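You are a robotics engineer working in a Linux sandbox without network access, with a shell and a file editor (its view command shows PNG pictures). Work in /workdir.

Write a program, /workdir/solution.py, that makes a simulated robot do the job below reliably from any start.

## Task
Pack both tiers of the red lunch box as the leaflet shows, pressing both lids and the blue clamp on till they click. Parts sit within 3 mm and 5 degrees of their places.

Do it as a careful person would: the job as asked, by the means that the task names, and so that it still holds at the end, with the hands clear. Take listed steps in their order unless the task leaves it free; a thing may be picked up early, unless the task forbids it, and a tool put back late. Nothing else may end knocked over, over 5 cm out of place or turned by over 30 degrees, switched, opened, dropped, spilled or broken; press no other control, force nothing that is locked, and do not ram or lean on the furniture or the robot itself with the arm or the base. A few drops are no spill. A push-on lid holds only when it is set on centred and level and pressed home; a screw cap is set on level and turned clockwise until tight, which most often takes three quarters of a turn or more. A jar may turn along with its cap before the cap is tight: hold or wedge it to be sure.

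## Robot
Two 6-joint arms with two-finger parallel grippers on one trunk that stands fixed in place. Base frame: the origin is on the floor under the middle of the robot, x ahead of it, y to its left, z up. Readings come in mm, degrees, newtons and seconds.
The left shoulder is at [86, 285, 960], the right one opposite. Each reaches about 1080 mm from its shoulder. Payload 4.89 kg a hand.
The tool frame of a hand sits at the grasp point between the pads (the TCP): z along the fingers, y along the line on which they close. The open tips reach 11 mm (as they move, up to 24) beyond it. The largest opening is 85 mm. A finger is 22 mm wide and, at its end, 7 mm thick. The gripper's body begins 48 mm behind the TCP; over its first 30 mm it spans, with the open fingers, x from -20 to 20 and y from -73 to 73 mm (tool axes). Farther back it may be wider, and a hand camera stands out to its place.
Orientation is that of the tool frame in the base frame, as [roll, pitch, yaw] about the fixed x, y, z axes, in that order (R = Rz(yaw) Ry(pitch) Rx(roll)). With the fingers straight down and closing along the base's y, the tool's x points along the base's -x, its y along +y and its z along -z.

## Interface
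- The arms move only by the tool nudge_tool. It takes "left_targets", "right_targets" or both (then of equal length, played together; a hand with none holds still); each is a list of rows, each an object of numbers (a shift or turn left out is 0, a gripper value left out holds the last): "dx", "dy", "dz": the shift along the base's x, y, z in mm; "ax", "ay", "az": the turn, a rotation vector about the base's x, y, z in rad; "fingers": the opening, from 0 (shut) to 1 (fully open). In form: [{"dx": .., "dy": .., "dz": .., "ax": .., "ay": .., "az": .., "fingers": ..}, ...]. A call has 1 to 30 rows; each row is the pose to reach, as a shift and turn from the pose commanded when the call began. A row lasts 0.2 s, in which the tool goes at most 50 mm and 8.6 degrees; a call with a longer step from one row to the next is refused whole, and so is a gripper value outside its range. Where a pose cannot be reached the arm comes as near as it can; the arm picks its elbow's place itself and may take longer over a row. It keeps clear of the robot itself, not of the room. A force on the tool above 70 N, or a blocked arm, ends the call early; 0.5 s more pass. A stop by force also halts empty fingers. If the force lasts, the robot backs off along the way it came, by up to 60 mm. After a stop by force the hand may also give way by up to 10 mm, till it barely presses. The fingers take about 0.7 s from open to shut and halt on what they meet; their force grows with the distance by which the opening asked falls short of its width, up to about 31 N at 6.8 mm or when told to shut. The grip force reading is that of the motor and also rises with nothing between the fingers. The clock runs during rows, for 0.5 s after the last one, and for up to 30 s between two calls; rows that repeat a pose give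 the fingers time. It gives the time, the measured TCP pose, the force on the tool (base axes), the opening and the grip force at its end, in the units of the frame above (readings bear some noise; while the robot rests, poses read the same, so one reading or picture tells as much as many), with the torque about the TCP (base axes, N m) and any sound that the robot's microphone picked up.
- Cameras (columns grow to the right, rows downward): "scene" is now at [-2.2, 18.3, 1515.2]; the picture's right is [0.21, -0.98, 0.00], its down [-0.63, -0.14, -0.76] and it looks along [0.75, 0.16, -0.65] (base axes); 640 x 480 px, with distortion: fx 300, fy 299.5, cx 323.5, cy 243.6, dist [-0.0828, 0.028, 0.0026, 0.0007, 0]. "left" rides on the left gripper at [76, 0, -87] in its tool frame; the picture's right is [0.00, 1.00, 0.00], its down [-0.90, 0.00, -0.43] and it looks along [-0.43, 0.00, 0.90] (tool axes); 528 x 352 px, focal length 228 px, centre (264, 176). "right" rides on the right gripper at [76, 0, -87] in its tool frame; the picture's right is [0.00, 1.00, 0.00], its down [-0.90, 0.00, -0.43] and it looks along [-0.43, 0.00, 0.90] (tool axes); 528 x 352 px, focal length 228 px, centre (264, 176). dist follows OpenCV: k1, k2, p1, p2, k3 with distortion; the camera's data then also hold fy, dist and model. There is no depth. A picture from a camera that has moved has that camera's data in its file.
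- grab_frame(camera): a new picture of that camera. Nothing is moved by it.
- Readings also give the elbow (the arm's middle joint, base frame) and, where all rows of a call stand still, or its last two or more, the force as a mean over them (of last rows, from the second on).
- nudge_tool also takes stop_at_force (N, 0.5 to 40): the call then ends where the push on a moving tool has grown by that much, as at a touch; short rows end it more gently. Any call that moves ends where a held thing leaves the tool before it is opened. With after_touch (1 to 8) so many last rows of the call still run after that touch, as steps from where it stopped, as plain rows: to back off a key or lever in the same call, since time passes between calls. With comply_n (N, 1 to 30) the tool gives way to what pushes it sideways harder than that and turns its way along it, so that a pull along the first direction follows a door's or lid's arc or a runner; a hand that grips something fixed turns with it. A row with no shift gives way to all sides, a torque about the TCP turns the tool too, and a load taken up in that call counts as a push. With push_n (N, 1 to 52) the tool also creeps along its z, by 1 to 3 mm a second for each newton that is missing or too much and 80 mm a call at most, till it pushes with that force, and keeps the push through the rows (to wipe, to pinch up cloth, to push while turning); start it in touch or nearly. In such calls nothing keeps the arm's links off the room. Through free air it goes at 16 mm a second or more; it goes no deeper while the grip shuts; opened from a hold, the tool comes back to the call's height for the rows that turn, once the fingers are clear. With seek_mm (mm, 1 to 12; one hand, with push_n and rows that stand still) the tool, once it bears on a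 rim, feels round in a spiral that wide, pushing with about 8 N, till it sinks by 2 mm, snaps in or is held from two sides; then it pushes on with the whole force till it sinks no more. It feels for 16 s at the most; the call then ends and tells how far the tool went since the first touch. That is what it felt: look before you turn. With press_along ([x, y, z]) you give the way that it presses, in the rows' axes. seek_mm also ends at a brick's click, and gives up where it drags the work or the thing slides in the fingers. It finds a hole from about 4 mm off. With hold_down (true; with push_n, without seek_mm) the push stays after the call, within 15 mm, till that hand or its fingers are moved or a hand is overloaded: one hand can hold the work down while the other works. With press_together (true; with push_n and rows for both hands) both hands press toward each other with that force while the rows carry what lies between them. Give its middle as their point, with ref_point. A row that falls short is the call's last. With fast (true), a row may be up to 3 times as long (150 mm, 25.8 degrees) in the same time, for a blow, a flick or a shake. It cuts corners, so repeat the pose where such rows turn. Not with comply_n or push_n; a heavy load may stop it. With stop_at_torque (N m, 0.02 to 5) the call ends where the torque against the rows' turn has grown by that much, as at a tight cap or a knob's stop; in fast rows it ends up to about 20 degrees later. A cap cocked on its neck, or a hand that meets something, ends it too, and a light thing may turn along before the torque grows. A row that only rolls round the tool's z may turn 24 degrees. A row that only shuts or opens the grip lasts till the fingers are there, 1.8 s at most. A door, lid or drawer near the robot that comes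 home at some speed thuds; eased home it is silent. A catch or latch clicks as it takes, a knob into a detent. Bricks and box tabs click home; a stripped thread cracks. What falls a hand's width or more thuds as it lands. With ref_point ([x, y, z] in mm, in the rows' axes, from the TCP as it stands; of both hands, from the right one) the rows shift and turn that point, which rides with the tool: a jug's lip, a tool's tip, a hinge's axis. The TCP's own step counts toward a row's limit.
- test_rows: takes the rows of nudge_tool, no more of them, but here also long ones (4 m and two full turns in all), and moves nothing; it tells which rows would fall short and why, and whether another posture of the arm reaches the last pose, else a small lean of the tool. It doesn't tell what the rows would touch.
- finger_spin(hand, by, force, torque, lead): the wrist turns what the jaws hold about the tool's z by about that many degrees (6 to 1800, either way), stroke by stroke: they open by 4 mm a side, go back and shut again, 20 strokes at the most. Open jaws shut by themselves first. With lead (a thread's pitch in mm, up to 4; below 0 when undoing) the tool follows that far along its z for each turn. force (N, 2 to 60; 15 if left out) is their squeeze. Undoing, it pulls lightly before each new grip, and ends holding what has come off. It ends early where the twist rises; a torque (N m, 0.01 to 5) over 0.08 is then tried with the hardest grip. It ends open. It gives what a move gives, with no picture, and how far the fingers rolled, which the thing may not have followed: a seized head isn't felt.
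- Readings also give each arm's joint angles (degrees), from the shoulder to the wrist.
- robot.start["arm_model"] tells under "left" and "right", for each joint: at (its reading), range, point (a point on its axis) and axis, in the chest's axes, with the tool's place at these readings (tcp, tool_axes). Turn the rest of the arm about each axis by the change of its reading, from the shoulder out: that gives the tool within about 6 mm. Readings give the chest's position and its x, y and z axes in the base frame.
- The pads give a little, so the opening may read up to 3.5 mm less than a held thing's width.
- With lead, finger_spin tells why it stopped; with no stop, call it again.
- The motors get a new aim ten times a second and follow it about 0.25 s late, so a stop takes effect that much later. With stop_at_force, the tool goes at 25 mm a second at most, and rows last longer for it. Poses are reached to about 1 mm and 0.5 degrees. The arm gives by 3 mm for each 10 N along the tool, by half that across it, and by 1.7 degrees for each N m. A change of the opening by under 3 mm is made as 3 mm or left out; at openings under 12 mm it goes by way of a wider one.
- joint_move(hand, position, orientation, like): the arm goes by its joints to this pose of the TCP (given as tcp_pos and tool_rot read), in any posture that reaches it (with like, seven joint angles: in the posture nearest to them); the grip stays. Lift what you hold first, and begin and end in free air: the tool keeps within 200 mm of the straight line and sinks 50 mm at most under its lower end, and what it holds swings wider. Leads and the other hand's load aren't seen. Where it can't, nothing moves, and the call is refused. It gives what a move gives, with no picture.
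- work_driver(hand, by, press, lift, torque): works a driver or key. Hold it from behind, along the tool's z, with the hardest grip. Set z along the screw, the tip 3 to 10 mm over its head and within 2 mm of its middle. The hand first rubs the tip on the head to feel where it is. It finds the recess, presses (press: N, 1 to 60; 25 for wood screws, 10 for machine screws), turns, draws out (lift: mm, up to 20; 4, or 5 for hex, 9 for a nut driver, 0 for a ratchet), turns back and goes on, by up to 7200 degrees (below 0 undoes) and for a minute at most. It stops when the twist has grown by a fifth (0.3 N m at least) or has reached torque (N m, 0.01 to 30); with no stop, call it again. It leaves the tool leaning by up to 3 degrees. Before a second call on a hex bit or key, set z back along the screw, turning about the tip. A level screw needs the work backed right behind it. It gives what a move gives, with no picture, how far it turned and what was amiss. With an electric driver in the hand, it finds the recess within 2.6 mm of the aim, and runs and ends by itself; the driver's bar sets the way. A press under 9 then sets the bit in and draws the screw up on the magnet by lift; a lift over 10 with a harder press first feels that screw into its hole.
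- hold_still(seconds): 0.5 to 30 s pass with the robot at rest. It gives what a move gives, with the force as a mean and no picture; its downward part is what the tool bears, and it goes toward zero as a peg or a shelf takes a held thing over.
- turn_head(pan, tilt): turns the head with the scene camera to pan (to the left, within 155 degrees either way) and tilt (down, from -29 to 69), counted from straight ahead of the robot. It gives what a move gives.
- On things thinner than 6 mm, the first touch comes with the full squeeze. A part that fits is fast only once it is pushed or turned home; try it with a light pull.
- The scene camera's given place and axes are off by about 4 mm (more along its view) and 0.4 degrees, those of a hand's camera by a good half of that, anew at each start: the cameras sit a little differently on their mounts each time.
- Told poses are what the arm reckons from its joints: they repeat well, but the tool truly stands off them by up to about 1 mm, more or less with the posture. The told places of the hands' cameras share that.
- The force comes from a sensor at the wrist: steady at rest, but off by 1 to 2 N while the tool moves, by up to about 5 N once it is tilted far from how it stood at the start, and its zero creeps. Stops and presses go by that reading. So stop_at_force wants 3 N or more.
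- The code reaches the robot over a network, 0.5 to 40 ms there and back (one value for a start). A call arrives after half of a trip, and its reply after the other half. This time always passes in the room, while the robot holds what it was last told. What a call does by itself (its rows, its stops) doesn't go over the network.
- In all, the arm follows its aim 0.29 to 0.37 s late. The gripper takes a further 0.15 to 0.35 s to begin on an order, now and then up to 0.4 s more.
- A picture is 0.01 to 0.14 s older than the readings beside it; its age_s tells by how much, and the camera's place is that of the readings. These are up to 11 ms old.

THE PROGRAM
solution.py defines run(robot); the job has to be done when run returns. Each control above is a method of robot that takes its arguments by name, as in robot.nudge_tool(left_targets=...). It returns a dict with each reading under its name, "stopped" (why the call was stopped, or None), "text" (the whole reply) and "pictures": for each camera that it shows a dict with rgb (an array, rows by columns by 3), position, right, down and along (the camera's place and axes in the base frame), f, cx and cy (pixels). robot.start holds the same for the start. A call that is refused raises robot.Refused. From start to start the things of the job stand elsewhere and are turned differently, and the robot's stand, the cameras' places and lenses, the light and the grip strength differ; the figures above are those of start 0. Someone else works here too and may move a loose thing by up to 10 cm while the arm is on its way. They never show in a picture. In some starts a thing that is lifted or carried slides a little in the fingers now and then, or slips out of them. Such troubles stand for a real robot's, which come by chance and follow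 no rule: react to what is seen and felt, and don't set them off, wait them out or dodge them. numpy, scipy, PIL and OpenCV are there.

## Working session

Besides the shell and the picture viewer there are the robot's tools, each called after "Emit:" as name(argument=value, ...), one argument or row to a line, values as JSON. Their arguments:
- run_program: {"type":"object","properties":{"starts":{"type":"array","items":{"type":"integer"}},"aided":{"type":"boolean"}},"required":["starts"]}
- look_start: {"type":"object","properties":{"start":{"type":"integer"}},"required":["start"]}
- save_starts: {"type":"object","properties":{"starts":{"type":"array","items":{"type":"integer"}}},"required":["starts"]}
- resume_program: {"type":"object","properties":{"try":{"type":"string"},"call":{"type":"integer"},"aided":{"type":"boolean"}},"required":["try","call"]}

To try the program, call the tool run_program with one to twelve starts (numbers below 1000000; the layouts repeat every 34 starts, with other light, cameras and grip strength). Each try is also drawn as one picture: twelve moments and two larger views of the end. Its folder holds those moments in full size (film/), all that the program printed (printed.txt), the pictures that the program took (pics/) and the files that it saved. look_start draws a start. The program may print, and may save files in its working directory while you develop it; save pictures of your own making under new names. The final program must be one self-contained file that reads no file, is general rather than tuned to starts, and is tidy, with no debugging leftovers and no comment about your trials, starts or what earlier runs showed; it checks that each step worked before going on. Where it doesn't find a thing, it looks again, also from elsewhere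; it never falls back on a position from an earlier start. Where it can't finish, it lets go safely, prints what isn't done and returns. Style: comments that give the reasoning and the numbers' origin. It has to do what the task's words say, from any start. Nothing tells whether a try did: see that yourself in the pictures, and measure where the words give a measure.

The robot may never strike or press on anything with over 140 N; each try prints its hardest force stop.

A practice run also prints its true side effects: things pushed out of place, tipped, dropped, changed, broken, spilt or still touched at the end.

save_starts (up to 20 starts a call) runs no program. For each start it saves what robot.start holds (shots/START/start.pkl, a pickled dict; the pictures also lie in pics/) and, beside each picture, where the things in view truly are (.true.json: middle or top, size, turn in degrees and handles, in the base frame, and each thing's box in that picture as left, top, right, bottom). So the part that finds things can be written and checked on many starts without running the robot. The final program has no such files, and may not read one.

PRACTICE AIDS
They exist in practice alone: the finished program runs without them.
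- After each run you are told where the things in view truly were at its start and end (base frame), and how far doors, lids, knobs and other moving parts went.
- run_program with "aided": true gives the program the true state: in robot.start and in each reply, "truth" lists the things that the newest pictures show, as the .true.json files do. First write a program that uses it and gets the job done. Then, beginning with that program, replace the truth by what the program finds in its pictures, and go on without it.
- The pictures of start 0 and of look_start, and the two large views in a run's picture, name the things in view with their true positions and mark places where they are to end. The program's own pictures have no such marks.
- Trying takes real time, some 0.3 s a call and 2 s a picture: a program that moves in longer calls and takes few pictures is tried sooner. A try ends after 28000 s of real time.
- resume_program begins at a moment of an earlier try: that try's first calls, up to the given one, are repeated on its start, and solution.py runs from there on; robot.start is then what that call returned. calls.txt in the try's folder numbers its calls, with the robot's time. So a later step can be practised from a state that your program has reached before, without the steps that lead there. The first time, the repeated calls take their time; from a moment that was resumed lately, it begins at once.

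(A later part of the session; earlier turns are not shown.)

```bash
cd /workdir && ls -la . src dev && wc -l src/*.py && cat src/a_geometry.py src/b_shapes.py
```

```text
.:
total 44
drwxr-xr-x  9 agent agent 4096 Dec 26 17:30 .
drwxr-xr-x 22 root  root  4096 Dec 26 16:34 ..
drwxr-xr-x  2 agent agent 4096 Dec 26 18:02 dev
drwxr-xr-x  2 agent agent 4096 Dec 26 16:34 pics
drwxr-xr-x 22 agent agent 4096 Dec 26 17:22 runs
drwxr-xr-x 36 agent agent 4096 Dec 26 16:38 shots
-rw-r--r--  1 agent agent 7508 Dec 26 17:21 solution.py
drwxr-xr-x  2 agent agent 4096 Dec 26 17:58 src
drwxr-xr-x  3 agent agent 4096 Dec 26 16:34 start0
drwxr-xr-x  2 agent agent 4096 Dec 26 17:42 tmp

dev:
total 148
drwxr-xr-x 2 agent agent  4096 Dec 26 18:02 .
drwxr-xr-x 9 agent agent  4096 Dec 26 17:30 ..
-rw-r--r-- 1 agent agent   220 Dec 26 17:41 all.sh
-rw-r--r-- 1 agent agent  2030 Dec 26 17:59 data.py
-rw-r--r-- 1 agent agent   158 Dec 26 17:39 ed.py
-rw-r--r-- 1 agent agent  3958 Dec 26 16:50 explib.py
-rw-r--r-- 1 agent agent  2408 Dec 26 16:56 m1.py
-rw-r--r-- 1 agent agent  1779 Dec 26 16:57 m2.py
-rw-r--r-- 1 agent agent  3423 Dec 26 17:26 m3.py
-rw-r--r-- 1 agent agent  4677 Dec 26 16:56 meas.py
-rw-r--r-- 1 agent agent 59542 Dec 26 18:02 sol.py
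-rw-r--r-- 1 agent agent  5399 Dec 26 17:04 survey_prog.py
-rw-r--r-- 1 agent agent   353 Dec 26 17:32 t1.py
-rw-r--r-- 1 agent agent  1539 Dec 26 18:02 t2.py
-rw-r--r-- 1 agent agent   521 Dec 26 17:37 t3.py
-rw-r--r-- 1 agent agent  1081 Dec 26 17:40 t4.py
-rw-r--r-- 1 agent agent   769 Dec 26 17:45 t5.py
-rw-r--r-- 1 agent agent   760 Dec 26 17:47 t6.py
-rw-r--r-- 1 agent agent   932 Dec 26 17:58 t7.py
-rw-r--r-- 1 agent agent   671 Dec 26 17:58 t8.py
-rw-r--r-- 1 agent agent  1023 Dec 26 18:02 t9.py

src:
total 80
drwxr-xr-x 2 agent agent  4096 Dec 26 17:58 .
drwxr-xr-x 9 agent agent  4096 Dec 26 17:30 ..
-rw-r--r-- 1 agent agent  5381 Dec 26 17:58 a_geometry.py
-rw-r--r-- 1 agent agent  7739 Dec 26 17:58 b_shapes.py
-rw-r--r-- 1 agent agent 16497 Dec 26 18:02 c_vision.py
-rw-r--r-- 1 agent agent 16627 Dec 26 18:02 d_table.py
-rw-r--r-- 1 agent agent 13298 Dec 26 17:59 e_arm.py
  157 src/a_geometry.py
  157 src/b_shapes.py
  321 src/c_vision.py
  306 src/d_table.py
  262 src/e_arm.py
 1203 total
"""Pack the two-tier lunch box as its leaflet shows.

The hand cameras survey the table and a 3-D model of every part is fitted to the
edges in their pictures.  Each part is then looked at closely, gripped, measured
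again in the hand, set into its place and measured there.  A part that lies on its
side, or that no single arm can take to its place, is first set down upright on a
free spot.  Lengths are in mm, angles in degrees, forces in N; a pose is a 4 x 4
matrix in the base frame.
"""
import functools
import itertools

import cv2
import numpy as np
from scipy import ndimage
from scipy.spatial import ConvexHull, cKDTree
from scipy.spatial.transform import Rotation

X, Y, Z = np.eye(3)


class Trouble(Exception):
    """Something that keeps the job from being finished."""


class Mishap(Exception):
    """Something that spoils one move; a fresh look and another try may mend it."""


# ------------------------------------------------------------------ geometry

def pose(place=(0, 0, 0), axes=np.eye(3)):
    matrix = np.eye(4)
    matrix[:3, :3], matrix[:3, 3] = axes, place
    return matrix


def turn(vector):
    """Rotation matrix of a rotation vector in degrees."""
    return cv2.Rodrigues(np.radians(np.asarray(vector, float)))[0]


def turn_vector(axes):
    return Rotation.from_matrix(axes).as_rotvec(degrees=True)


def inverse(matrix):
    return pose(-matrix[:3, :3].T @ matrix[:3, 3], matrix[:3, :3].T)


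def moved(matrix, points):
    return points @ matrix[:3, :3].T + matrix[:3, 3]


def shifted(matrix, shift):
    return pose(matrix[:3, 3] + shift, matrix[:3, :3])


def unit(vector):
    return vector / np.maximum(np.linalg.norm(vector, axis=-1, keepdims=True), 1e-9)


def length(vector):
    return float(np.linalg.norm(vector))


def angle(a, b):
    return float(np.degrees(np.arccos(np.clip(a @ b, -1, 1))))


def heading(vector):
    return float(np.degrees(np.arctan2(vector[1], vector[0])))


def turn_onto(a, b):
    """The shortest rotation that takes direction a to direction b."""
    axis = np.cross(a, b)
    if length(axis) < 1e-6:
        axis = np.cross(a, X if abs(a[0]) < 0.9 else Y)
    return turn(unit(axis) * angle(a, b))


def block(xs, ys, zs):
    return np.array(list(itertools.product(xs, ys, zs)), float)


def rounded(long, wide, radius, z, steps=4, x=0):
    """The corners of a level rectangle with rounded corners, anticlockwise."""
    points = []
    for k, (sx, sy) in enumerate(((1, 1), (-1, 1), (-1, -1), (1, -1))):
        for a in np.radians(np.linspace(90 * k, 90 * k + 90, steps)):
            points.append((x + sx * (long / 2 - radius) + radius * np.cos(a),
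                           sy * (wide / 2 - radius) + radius * np.sin(a), z))
    return np.array(points)


def slab(long, wide, radius, low, high, x=0):
    return np.vstack([rounded(long, wide, radius, z, x=x) for z in (low, high)])


def lathed(profile, steps=20):
    """Points of a body of revolution about z; the profile lists (radius, z)."""
    around = np.linspace(0, 2 * np.pi, steps, endpoint=False)
    return np.array([(r * np.cos(a), r * np.sin(a), z) for r, z in profile for a in around])


def wall(thick, low, high):
    """The 172 x 104 wall of a box part, as convex pieces."""
    rings = [rounded(172 - 2 * t, 104 - 2 * t, 12 - t, z, 3) for t in (0, thick) for z in (low, high)]
    return [np.array([ring[k] for ring in rings for k in (i - 1, i)]) for i in range(12)]


def edge_rows(a, b, normal, other, inner, spacing):
    """Samples of the edge a-b: place, direction, the two faces' normals, and
    whether it also shows when both faces are in view."""
    count = max(1, round(length(b - a) / spacing))
    places = a + np.outer((np.arange(count) + 0.5) / count, b - a)
    return np.hstack([places, np.tile(np.r_[unit(b - a), normal, other, inner], (count, 1))])


def hull_edges(points, spacing):
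    hull = ConvexHull(points)
    rows = []
    for i, (face, neighbours) in enumerate(zip(hull.simplices, hull.neighbors)):
        for k, j in enumerate(neighbours):
            normal, other = hull.equations[[i, j], :3]
            bend = angle(normal, other)
            if j > i and bend > 1:
                rows.append(edge_rows(*points[np.delete(face, k)], normal, other, bend > 70, spacing))
    return np.vstack(rows)


def loop_edges(loop, spacing, facing=None):
    """Samples of a line drawn on a surface that faces one way, or else outward."""
    rows = []
    for a, b in zip(loop, np.roll(loop, 1, 0)):
        normal = unit((a + b) / 2 - loop.mean(0)) if facing is None else facing
        rows.append(edge_rows(a, b, normal, normal, True, spacing))
    return np.vstack(rows)


def skin(points, spacing):
    """Points all over the hull of these points, each with its normal."""
    hull = ConvexHull(points)
    rows = []
    for face, plane in zip(hull.simplices, hull.equations):
        corners = points[face]
        n = int(np.linalg.norm(corners - np.roll(corners, 1, 0), axis=1).max() / spacing) + 1
        i, j = np.triu_indices(n + 1)
        places = np.c_[i, j - i, n - j] @ corners / n
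        rows.append(np.hstack([places, np.tile(plane[:3], (len(places), 1))]))
    rows = np.vstack(rows)
    return rows[np.unique(np.floor(rows[:, :3] / spacing + 0.37), axis=0, return_index=True)[1]]


def hull_planes(points):
    return np.unique(ConvexHull(points).equations.round(3), axis=0)


# -------------------------------------------------------------------- shapes

class Shape:
    """A rigid part: convex solids, and the edges that a camera can see of them.

    The solids are given standing on z = 0 with their length along x; the part's own
    frame sits in their middle.  `outline` replaces the solids where their edges
    would not be the visible ones, and `lines` adds loops as (points, facing).
    """

    def __init__(self, name, colour, solids, outline=None, lines=(), form='flat'):
        self.name, self.colour, self.form = name, colour, form
        corners = np.vstack(solids)
        self.half = np.ptp(corners, axis=0) / 2
        middle = Z * self.half[2]
        self.radius = np.linalg.norm(corners - middle, axis=1).max()
        self.corners = (corners - middle)[ConvexHull(corners).vertices]
        self.outline = [points - middle for points in outline or solids]
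        self.planes = [hull_planes(points - middle) for points in solids]
        spacing = float(np.clip(self.radius / 20, 1.5, 6))
        self.edges = np.vstack([hull_edges(points, spacing) for points in self.outline]
                               + [loop_edges(loop - middle, spacing, facing) for loop, facing in lines])
        self.skin = np.vstack([skin(points - middle, 2 if self.radius < 150 else 5) for points in solids])
        self.sparse = self.skin[np.random.default_rng(0).permutation(len(self.skin))[:150]]


def lying(points, height):
    """Lays a body that was built along z down along x, its axis at this height."""
    return points[:, ::-1] + Z * height


def cushion(size, radius):
    """A block with all edges rounded."""
    fan = unit(np.array([v for v in itertools.product((0, 1), repeat=3) if any(v)], float))
    octant = np.array(size) / 2 - radius + radius * fan
    return np.vstack([octant * signs for signs in block(*[(-1, 1)] * 3)]) + Z * size[2] / 2


def ball(radius, height):
    return lathed([(radius * np.cos(a), height / 2 * (1 + np.sin(a)))
                   for a in np.radians(np.linspace(-82, 82, 11))])


def cup(name, colour):
    return Shape(name, colour, [lathed([(18.3, 0), (22.4, 27)], 24)], form='round')


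# Sizes as measured with the hand cameras and by touch.
BOX = Shape('lunch box', 'red',
            wall(3, 0, 46) + [slab(166, 98, 9, 0, 4)]
            + [block((x - 2, x + 2), (52 * s, 55.5 * s), (10, 40)) for x in (-17, 17) for s in (-1, 1)],
            outline=[np.vstack([slab(172, 104, 12, 1.7, 46), rounded(169, 101, 10.5, 0)])],
            lines=[(rounded(166, 98, 9, 46), Z)])
DIVIDER = Shape('divider', 'green',
                [block((-46.5, 46.5), (-1, 1), (0, 34))]
                + [block((46.5 * s, 48.5 * s), (-7, 7), (0, 34)) for s in (-1, 1)])
INNER_LID = Shape('white lid', 'white',
                  wall(6.5, 7, 21) + [slab(165, 97, 8.5, 0, 2.5), block((-30, 30), (-3, 3), (2.5, 15))],
                  outline=[slab(172, 104, 12, 7, 21)], lines=[(rounded(159, 91, 5.5, 21), Z)])
TIER = Shape('upper tier', 'black', wall(3, 7, 46) + [slab(158, 90, 5, 0, 9.5)],
             outline=[slab(172, 104, 12, 7, 46)])
LID = Shape('red lid', 'red',
            [slab(172, 104, 12, 7, 9.7), slab(165, 97, 8.5, 0, 7)]
            + [slab(52, 26, 8, 9.7, 21.5, x) for x in (-42.5, 42.5)],
            outline=[slab(172, 104, 12, 7, 9.7)])
CLAMP = Shape('clamp', 'blue',
              [block((-55.5, 55.5), (-14, 14), (92.5, 95)), block((-25, 25), (-4, 4), (95, 115))]
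              + [block((53 * s, 55.5 * s), (-14, 14), (0, 92.5)) for s in (-1, 1)])
ROLL = Shape('rice roll', 'rice',
             [lying(np.vstack([slab(29.6, 31.8, 10, -21.2, 21.2), slab(22, 24, 7, -26, 26)]), 14.8)],
             lines=[(lying(rounded(29.6, 31.8, 10, x), 14.8), None) for x in (-9, 9)], form='long')
TOAST = Shape('toast finger', 'toast', [block((-26, 26), (-11.4, 11.4), (0, 19.4))], form='long')
OMELETTE = Shape('omelette slice', 'yellow', [cushion((40.3, 20.3, 24.2), 5)], form='long')
SAUSAGE = Shape('sausage', 'sausage',
                [lying(lathed([(r, s * x) for r, x in ((8.8, 14.2), (7.6, 18), (4.8, 20.9), (1.5, 22))
                               for s in (-1, 1)], 16), 8.8)], form='long')
SALAD, STEW = cup('salad cup', 'salad'), cup('stew cup', 'orange')
TOMATO = Shape('tomato', 'tomato', [ball(11.9, 22)], form='round')
BROCCOLI = Shape('broccoli', 'green', [ball(11.9, 24.4)], form='round')
BOARD = Shape('board', 'wood', [slab(320, 310, 15, 0, 12)], outline=[slab(320, 310, 15, 11.8, 12)])
# An A3 sheet that leans back by 30 degrees, toward +y.
LEAFLET = Shape('leaflet', 'white',
                [block((-210, 210), (0, 1), (-148.5, 148.5)) @ turn(X * 30) + Z * 129])

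# Ranges of hue, saturation and brightness, in a picture that is balanced on the
# grey table and scaled so that the table's brightness is 1.
COLOURS = {
    'table': ((-60, 300), (0, 0.13), (0.5, 1.35)),
    'white': ((-60, 300), (0, 0.2), (1.17, 9)),
    'black': ((-60, 300), (0, 0.45), (0, 0.42)),
    'red': ((-12, 10), (0.45, 1), (0.2, 9)),
    'tomato': ((-8, 10), (0.5, 1), (0.5, 9)),
    'sausage': ((7.5, 19), (0.35, 0.78), (0.45, 9)),
    'orange': ((10, 31), (0.55, 1), (0.3, 9)),
    'wood': ((27, 44), (0.2, 0.62), (0.4, 9)),
    'yellow': ((38, 52), (0.56, 1), (0.5, 9)),
    'green': ((70, 160), (0.22, 1), (0.12, 9)),
    'blue': ((205, 245), (0.28, 1), (0.12, 9)),
}
# Colours that may be taken for one another.
LOOK_ALIKES = ({'red', 'tomato', 'sausage', 'orange'}, {'orange', 'toast', 'yellow', 'salad'},
               {'green', 'salad'}, {'white', 'black', 'rice'}, {'rice', 'salad'})


class Thing:
    """One thing on the table: a shape and where it is believed to be."""

    def __init__(self, shape, place):
        self.shape, self.pose = shape, place
        self.score = 0.0     # how well the pictures bear the pose out, 0 to 1
        self.slot = None     # its pose in the box's frame, once it has been packed

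    @property
    def middle(self):
        return self.pose[:3, 3]

    @property
    def tilt(self):
        return angle(self.pose[:3, 2], Z)

    def corners(self):
        return moved(self.pose, self.shape.corners)

    def cloud(self):
        return moved(self.pose, self.shape.skin[:, :3])

    def covers(self, points, margin=0):
        """Which points lie over its rectangular footprint."""
        local = moved(inverse(self.pose), points)
        return (np.abs(local[..., :2]) < self.shape.half[:2] + margin).all(-1)


# ------------------------------------------------------------------- gripper

def tip_reach(opening):
    """How far the tips reach beyond the TCP: they swing on links of 57.5 mm."""
    return np.sqrt(57.5 ** 2 - (opening / 2 - 5.7) ** 2) - 33


def hand_blocks(opening):
    """The hand as blocks (x0, x1, y0, y1, z0, z1) in the tool frame, mirrored in y.
    The outline was measured from the other hand's camera."""
    gap, tip = opening / 2, tip_reach(opening)
    return np.array([
        (-11, 11, gap, gap + 7, tip - 38, tip),                   # pad
        (-7.5, 7.5, gap + 7, gap + 13.5, tip - 38, tip - 6.5),    # its backing
        (-15, 15, gap, gap + 15.5, tip - 47, tip - 38),           # knuckle
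        (-14, 14, gap, gap + 24, tip - 47, tip - 42),
        (-18, 18, gap, gap + 35, tip - 62, tip - 45),             # outer link
        (-20, 20, 0, max(gap + 42, 66), -105, tip - 60),
        (-20, 20, 0, 40, -105, -48),                              # palm
        (-39, 39, 0, 42, -200, -98),                              # body
        (-58, -30, 0, 18, -130, -83),                             # housing
        (30, 94, 0, 16, -130, -78),                               # camera on its stalk
        (-62, 62, 0, 62, -305, -180)])                            # wrist
```

```bash
cd /workdir && cat src/c_vision.py
```

```text
# -------------------------------------------------------------------- vision

class Camera:
    """What is learned about one hand camera during the job."""

    # How far the told mount may be off: turn (degrees), shift (mm), zoom (%).
    DOUBT = np.array([0.3, 0.3, 0.3, 2.5, 2.5, 4, 0.3])

    def __init__(self, picture, tool):
        axes = np.array([picture[key] for key in ('right', 'down', 'along')], float).T
        self.mount = inverse(tool) @ pose(picture['position'], axes)
        self.size = np.array(picture['rgb'].shape[1::-1])
        self.focal, self.centre = picture['f'], np.array([picture['cx'], picture['cy']]) - 0.5
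        self.error = np.zeros(7)
        self.balance = np.ones(3, np.float32)


class View:
    """One picture, with the fingers masked out.  The camera's place is worked out from
    the tool's, so that what it measures shares the small errors of its own arm."""

    def __init__(self, rgb, camera, tool, opening):
        self.rgb, self.camera, self.tool = rgb, camera, tool
        self.size, self.centre = camera.size, camera.centre
        self.maps = {}
        self.update()
        self.free = self.finger_mask(opening)

    def update(self):
        """Takes over the camera's present calibration."""
        told, error = self.tool @ self.camera.mount, self.camera.error
        self.axes = turn(error[:3]) @ told[:3, :3].T
        self.eye = moved(told, error[3:6])
        self.focal = self.camera.focal * (1 + error[6] / 100)

    def project(self, points):
        local = (points - self.eye) @ self.axes.T
        return local[..., :2] / np.maximum(local[..., 2:], 1) * self.focal + self.centre

    def paint(self, canvas, points, value):
        if ((points - self.eye) @ self.axes[2]).max() > 1:
            pixels = np.clip(self.project(points), -3e4, 3e4).round().astype(np.int32)
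            cv2.fillConvexPoly(canvas, cv2.convexHull(pixels), value)

    def finger_mask(self, opening):
        fingers = np.zeros(self.size[::-1], np.uint8)
        for x0, x1, y0, y1, z0, z1 in hand_blocks(opening)[:7]:
            for side in (-1, 1):
                self.paint(fingers, moved(self.tool, block((x0, x1), (side * y0, side * y1), (z0, z1))), 1)
        # The border also covers the mount's error of a few mm.
        free = 1 - cv2.dilate(fingers, np.ones((11, 11)))
        free[:2] = free[-2:] = free[:, :2] = free[:, -2:] = 0
        return free

    def ignore(self, thing):
        """Masks out a part that is in the hand."""
        cover = np.zeros_like(self.free)
        for points in thing.shape.outline:
            self.paint(cover, moved(thing.pose, points), 1)
        self.free = self.free * (1 - cv2.dilate(cover, disc(11)))

    def read(self, image, pixels):
        """The image's values at these pixels, 0 outside it."""
        flat = pixels.reshape(-1, 2).astype(np.float32)
        padded = np.vstack([flat, np.zeros((-len(flat) % 512 or 512, 2), np.float32)])
        values = cv2.remap(image, padded.reshape(-1, 512, 2), None, cv2.INTER_LINEAR)
        return values.reshape(len(padded), -1)[:len(flat)].reshape(pixels.shape[:-1] + image.shape[2:])

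    def greys(self):
        """Places and colours of the roughly neutral pixels where the table may be."""
        pixels = self.project(block(np.arange(580, 1000, 5), np.arange(-560, 680, 5), [TABLE]))
        pixels = pixels[self.read(self.free, pixels) > 0]
        colours = self.read(self.rgb, pixels).astype(float)
        grey = (np.ptp(colours, axis=1) < 0.22 * colours.max(1)) & (colours.mean(1) > 60)
        return pixels[grey], colours[grey]

    def level(self):
        """The table's brightness, as a smooth function over the picture: the exposure
        changes from picture to picture, and the lamps light the table unevenly."""
        def terms(pixels):
            u, v = np.moveaxis((pixels - self.centre) / self.centre, -1, 0)
            return np.stack([np.ones_like(u), u, v, u * u, u * v, v * v], -1)

        pixels, colours = self.greys()
        usual = 125.0
        known, brightness = terms(pixels), np.log(colours.mean(1) / usual)
        model = np.r_[np.median(np.r_[brightness, np.zeros(40)]), np.zeros(5)]
        for scale in (0.2, 0.1, 0.1, 0.07):
            weighted = known.T / (1 + ((brightness - known @ model) / scale) ** 2) ** 2
            model = np.linalg.solve(weighted @ known + 12 * np.eye(6), weighted @ brightness)
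        everywhere = terms(np.indices(self.size).T) @ model
        return usual * np.exp(np.clip(everywhere, -0.45, 0.4)).astype(np.float32)[..., None]

    def balanced(self):
        return self.rgb / (self.camera.balance * self.level)

    def contrast(self):
        """Brightness, red-green and yellow-blue.  Brightness counts less, since
        shadows have edges too; the root evens out dark and bright regions."""
        r, g, b = np.sqrt(self.balanced() + 0.1).transpose(2, 0, 1) * 260
        return np.dstack([(r + g + b) / 4.5, r - g, (r + g) / 2 - b])

    def colour(self, name):
        """How much each pixel looks like this colour, 0 to 255."""
        if name not in self.maps:
            self.maps[name] = (255 * cv2.GaussianBlur(self.classify(name).astype(np.float32), (0, 0), 0.8)
                               ).astype(np.uint8)
        return self.maps[name]

    def classify(self, name):
        smooth = cv2.GaussianBlur(self.balanced(), (0, 0), 0.7)
        hue, saturation, value = cv2.split(cv2.cvtColor(smooth, cv2.COLOR_RGB2HSV))
        hue = (hue + 60) % 360 - 60

        def within(colour):
            return np.logical_and.reduce([(low <= channel) & (channel <= high) for channel, (low, high)
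                                          in zip((hue, saturation, value), COLOURS[colour])])

        def closed(mask, size):
            return cv2.morphologyEx(mask.astype(np.uint8), cv2.MORPH_CLOSE, disc(size))

        if name in COLOURS:
            return within(name)
        if name == 'rice':
            return closed(within('white') | within('black'), 5)
        if name == 'salad':
            return closed(within('green'), 21)
        # Toast has the board's colour, but a redder crust with pale seeds on it.
        blue = smooth[..., 2]
        seeds = within('wood') & (blue - cv2.morphologyEx(blue, cv2.MORPH_OPEN, disc(7)) > 0.09)
        crust = (26 < hue) & (hue < 33.8) & (saturation > 0.47) & (saturation < 0.75) & (value > 0.8)
        crust = closed(seeds | crust, 7)
        return crust if name == 'crust' else np.maximum(crust, within('wood'))


def disc(size):
    return cv2.getStructuringElement(cv2.MORPH_ELLIPSE, (size, size))


def hidden(points, eye, things):
    """Which of the points some thing hides from the eye."""
    result = np.zeros(len(points), bool)
    if not len(points):
        return result
    points = points + 3 * unit(eye - points)     # what a thing rests on does not hide it
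    middle = points.mean(0)
    spread = np.linalg.norm(points - middle, axis=1).max()
    for thing in things:
        along = np.clip((thing.middle - eye) @ (middle - eye) / length(middle - eye) ** 2, 0, 1)
        if length(eye + along * (middle - eye) - thing.middle) > thing.shape.radius + spread:
            continue
        local = inverse(thing.pose)
        planes = np.vstack(thing.shape.planes)
        starts = np.cumsum([0] + [len(p) for p in thing.shape.planes[:-1]])
        # The solids are shrunk a little so that they do not hide their own surface.
        at_eye = planes[:, :3] @ moved(local, eye) + planes[:, 3] + 0.4
        at_point = moved(local, points) @ planes[:, :3].T + planes[:, 3] + 0.4
        slope = at_eye - at_point
        crossing = at_eye / np.where(np.abs(slope) < 1e-9, 1e-9, slope)
        enter = np.maximum.reduceat(np.where(slope >= 0, crossing, 0), starts, axis=1)
        leave = np.minimum.reduceat(np.where(slope < 0, crossing, 1), starts, axis=1)
        result |= (enter < leave).any(1)
    return result


def seen_edges(thing, view, others):
    """The thing's edge samples that show in the view: places, pixels, the edges'
    normals in the picture (outward on the outline), spacing, and which are outline."""
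    edges, axes = thing.shape.edges, thing.pose[:3, :3]
    sight = unit(moved(inverse(thing.pose), view.eye) - edges[:, :3])
    facing = np.stack([(sight * edges[:, k:k + 3]).sum(1) for k in (6, 9)])
    outline = facing[0] * facing[1] < 0
    keep = outline | ((facing.min(0) > 0.15) & (edges[:, 12] > 0))
    edges, outline = edges[keep], outline[keep]
    points = moved(thing.pose, edges[:, :3])
    pixels = view.project(points)
    keep = view.read(view.free, pixels) > 0
    keep[keep] = ~hidden(points[keep], view.eye, others + [thing] * (len(thing.shape.planes) > 1))
    edges, outline, points, pixels = edges[keep], outline[keep], points[keep], pixels[keep]
    along = view.project(points + edges[:, 3:6] @ axes.T) - pixels
    normals = unit(along)[:, ::-1] * (1, -1)
    outward = view.project(points + (edges[:, 6:9] + edges[:, 9:12]) @ axes.T) - pixels
    normals *= np.where((normals * outward).sum(1) < 0, -1, 1)[:, None]
    return points, pixels, normals, np.linalg.norm(along, axis=1), outline


def match_edges(view, colour, pixels, normals, outline, reach):
    """For each sample, how far along its normal the picture's edge is, and how clear."""
    step = 0.5 if reach < 4 else 1.0
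    offsets = np.arange(-reach - 1, reach + 1.01, step)
    across = pixels[:, None] + offsets[:, None] * normals[:, None]
    aside = (normals[:, ::-1] * (1, -1))[:, None]
    profile = view.read(view.contrast, np.stack([across - aside, across, across + aside])).mean(0)
    strength = np.linalg.norm(profile[:, 2:] - profile[:, :-2], axis=2) / (2 * step)
    if reach > 2:
        # From afar, the right edge is the one where the thing's colour ends.
        mask = view.read(view.colour(colour), across) / 255
        strength = np.minimum(strength, 15 + strength / 4)
        strength += 50 * np.maximum(mask[:, :-2] - mask[:, 2:], 0) * outline[:, None] / (2 * step)
    offsets = offsets[1:-1]
    peak = (strength[:, 1:-1] >= strength[:, :-2]) & (strength[:, 1:-1] >= strength[:, 2:])
    best = np.argmax((strength * np.exp(-(offsets / reach) ** 2))[:, 1:-1] * peak, axis=1)
    rows = np.arange(len(pixels))
    before, at, after = (strength[rows, best + k] for k in range(3))
    found = peak[rows, best]
    refined = offsets[best + 1] + found * step * (before - after) / np.minimum(2 * (before - 2 * at + after), -1e-6)
    return refined, found * np.clip((at - 2) / 8, 0, 1)


def leeway(shift, twist, axes=np.eye(3)):
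    """Information matrix of a pose that may be off by so many mm and degrees along
    and about the axes."""
    matrix = np.zeros((6, 6))
    for k, doubt in ((0, shift), (3, twist)):
        matrix[k:k + 3, k:k + 3] = axes @ np.diag(np.ones(3) / np.square(doubt)) @ axes.T
    return matrix


LOOSE = leeway(20, 20)
RESTING = leeway((30, 30, 0.03), (0.02, 0.02, 30))


def fit(things, views, priors, others=(), reaches=(7, 5, 3, 2, 1.5), camera=None):
    """Moves the things until their edges lie on those in the views, searching ever
    more narrowly (reaches, in pixels).  Each prior holds a thing near where it was.
    If the views' camera is given, its errors are found along with the poses."""
    starts = [thing.pose for thing in things]
    size = 6 * len(things) + 7
    lens = np.arange(size - 7, size)
    for reach in reaches:
        information, pull, groups = np.zeros((size, size)), np.zeros(size), []
        for i, (thing, start, prior) in enumerate(zip(things, starts, priors)):
            own = np.arange(6 * i, 6 * i + 6)
            information[np.ix_(own, own)] = prior + LOOSE
            pull[own] = prior @ np.r_[start[:3, 3] - thing.middle, turn_vector(start[:3, :3] @ thing.pose[:3, :3].T)]
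            rest = [other for other in (*others, *things) if other is not thing]
            for view in views:
                points, pixels, normals, spacing, outline = seen_edges(thing, view, rest)
                if len(points) < 6:
                    continue
                miss, clear = match_edges(view, thing.shape.colour, pixels, normals, outline, reach)
                local = (points - view.eye) @ view.axes.T
                gain = np.c_[normals, -(normals * local[:, :2]).sum(1) / local[:, 2]] * view.focal / local[:, 2:]
                world = gain @ view.axes
                slopes, columns = [world, np.radians(np.cross(points - thing.middle, world))], own
                if camera:
                    slopes += [np.radians(np.cross(local, gain)), -gain,
                               (normals * (pixels - view.centre)).sum(1, keepdims=True) / 100]
                    columns = np.r_[own, lens]
                groups.append((columns, np.hstack(slopes), miss, clear * np.minimum(spacing, 1.5)))
        information[lens, lens] = Camera.DOUBT ** -2.0
        pull[lens] = -camera.error * Camera.DOUBT ** -2.0 if camera else 0
        change = np.zeros(size)
        for scale in (reach / 2, reach / 3, reach / 4):
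            matrix, vector = information.copy(), pull.copy()
            for columns, slopes, miss, weight in groups:
                robust = weight / (1 + ((miss - slopes @ change[columns]) / scale) ** 2) / max(scale, 1) ** 2
                matrix[np.ix_(columns, columns)] += slopes.T @ (slopes * robust[:, None])
                vector[columns] += slopes.T @ (miss * robust)
            change = np.linalg.solve(matrix, vector)
        for i, thing in enumerate(things):
            step = change[6 * i:6 * i + 6]
            thing.pose = pose(thing.middle + step[:3], turn(step[3:]) @ thing.pose[:3, :3])
        if camera:
            camera.error = camera.error + change[lens]
            for view in views:
                view.update()


def seen_skin(thing, view, others, samples):
    """The skin samples' pixels, and which of them face the view and are not hidden."""
    points = moved(thing.pose, samples[:, :3])
    pixels = view.project(points)
    facing = (unit(view.eye - points) * (samples[:, 3:] @ thing.pose[:3, :3].T)).sum(1)
    keep = (facing > 0.3) & (view.read(view.free, pixels) > 0)
    keep[keep] = ~hidden(points[keep], view.eye, list(others) + [thing] * (len(thing.shape.planes) > 1))
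    return pixels, keep


def support(thing, views, others):
    """How well the views bear out the thing's pose, 0 to 1: the share of its edges
    that are there, times a factor for its colour."""
    edges, colours, count = 0.0, [np.zeros(1)], 5.0
    for view in views:
        points, pixels, normals, spacing, outline = seen_edges(thing, view, list(others))
        if len(points) >= 6:
            miss, clear = match_edges(view, thing.shape.colour, pixels, normals, outline, 2)
            edges += (np.sqrt(clear) / (1 + (miss / 0.8) ** 2)) @ spacing
            count += spacing.sum()
            pixels, seen = seen_skin(thing, view, others, thing.shape.sparse)
            colours.append(view.read(view.colour(thing.shape.colour), pixels[seen]) / 255)
    return edges / count * min(1.0, 0.2 + 1.4 * np.concatenate(colours).mean())


def seeds(thing, views, others):
    """How much the upper face of a roll or toast looks strewn with sesame, which is black
    on the rolls and white on the toast.  A face that is not seen gets 1: more than
    a bare one, less than a strewn one."""
    roll = thing.shape is ROLL
    xs = np.r_[-19:-11:0.8, 12:20:0.8] if roll else np.arange(-21, 21.1, 0.8)
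    points = moved(thing.pose, block(xs, np.arange(-6.4, 6.5, 0.8), thing.shape.half[2:]))
    total, weight = 0.05, 0.05
    for view in views:
        facing = unit(view.eye - thing.middle) @ thing.pose[:3, 2]
        pixels = view.project(points)
        seen = (view.read(view.free, pixels) > 0) & ~hidden(points, view.eye, others)
        if facing > 0.25 and seen.any():
            scale = view.focal / length(view.eye - thing.middle)
            blue = view.rgb[..., 2].astype(np.float32)
            specks = cv2.morphologyEx(blue, cv2.MORPH_BLACKHAT if roll else cv2.MORPH_TOPHAT, disc(int(4 * scale + 2) | 1))
            contrast = np.percentile(view.read(specks, pixels[seen]), 90) / np.median(view.read(view.rgb[..., 0], pixels[seen]))
            share = (facing * scale) ** 2 * seen.mean()
            total, weight = total + share * contrast / SEED_CONTRAST[roll], weight + share
    return total / weight


SEED_CONTRAST = (0.1, 0.15)
```

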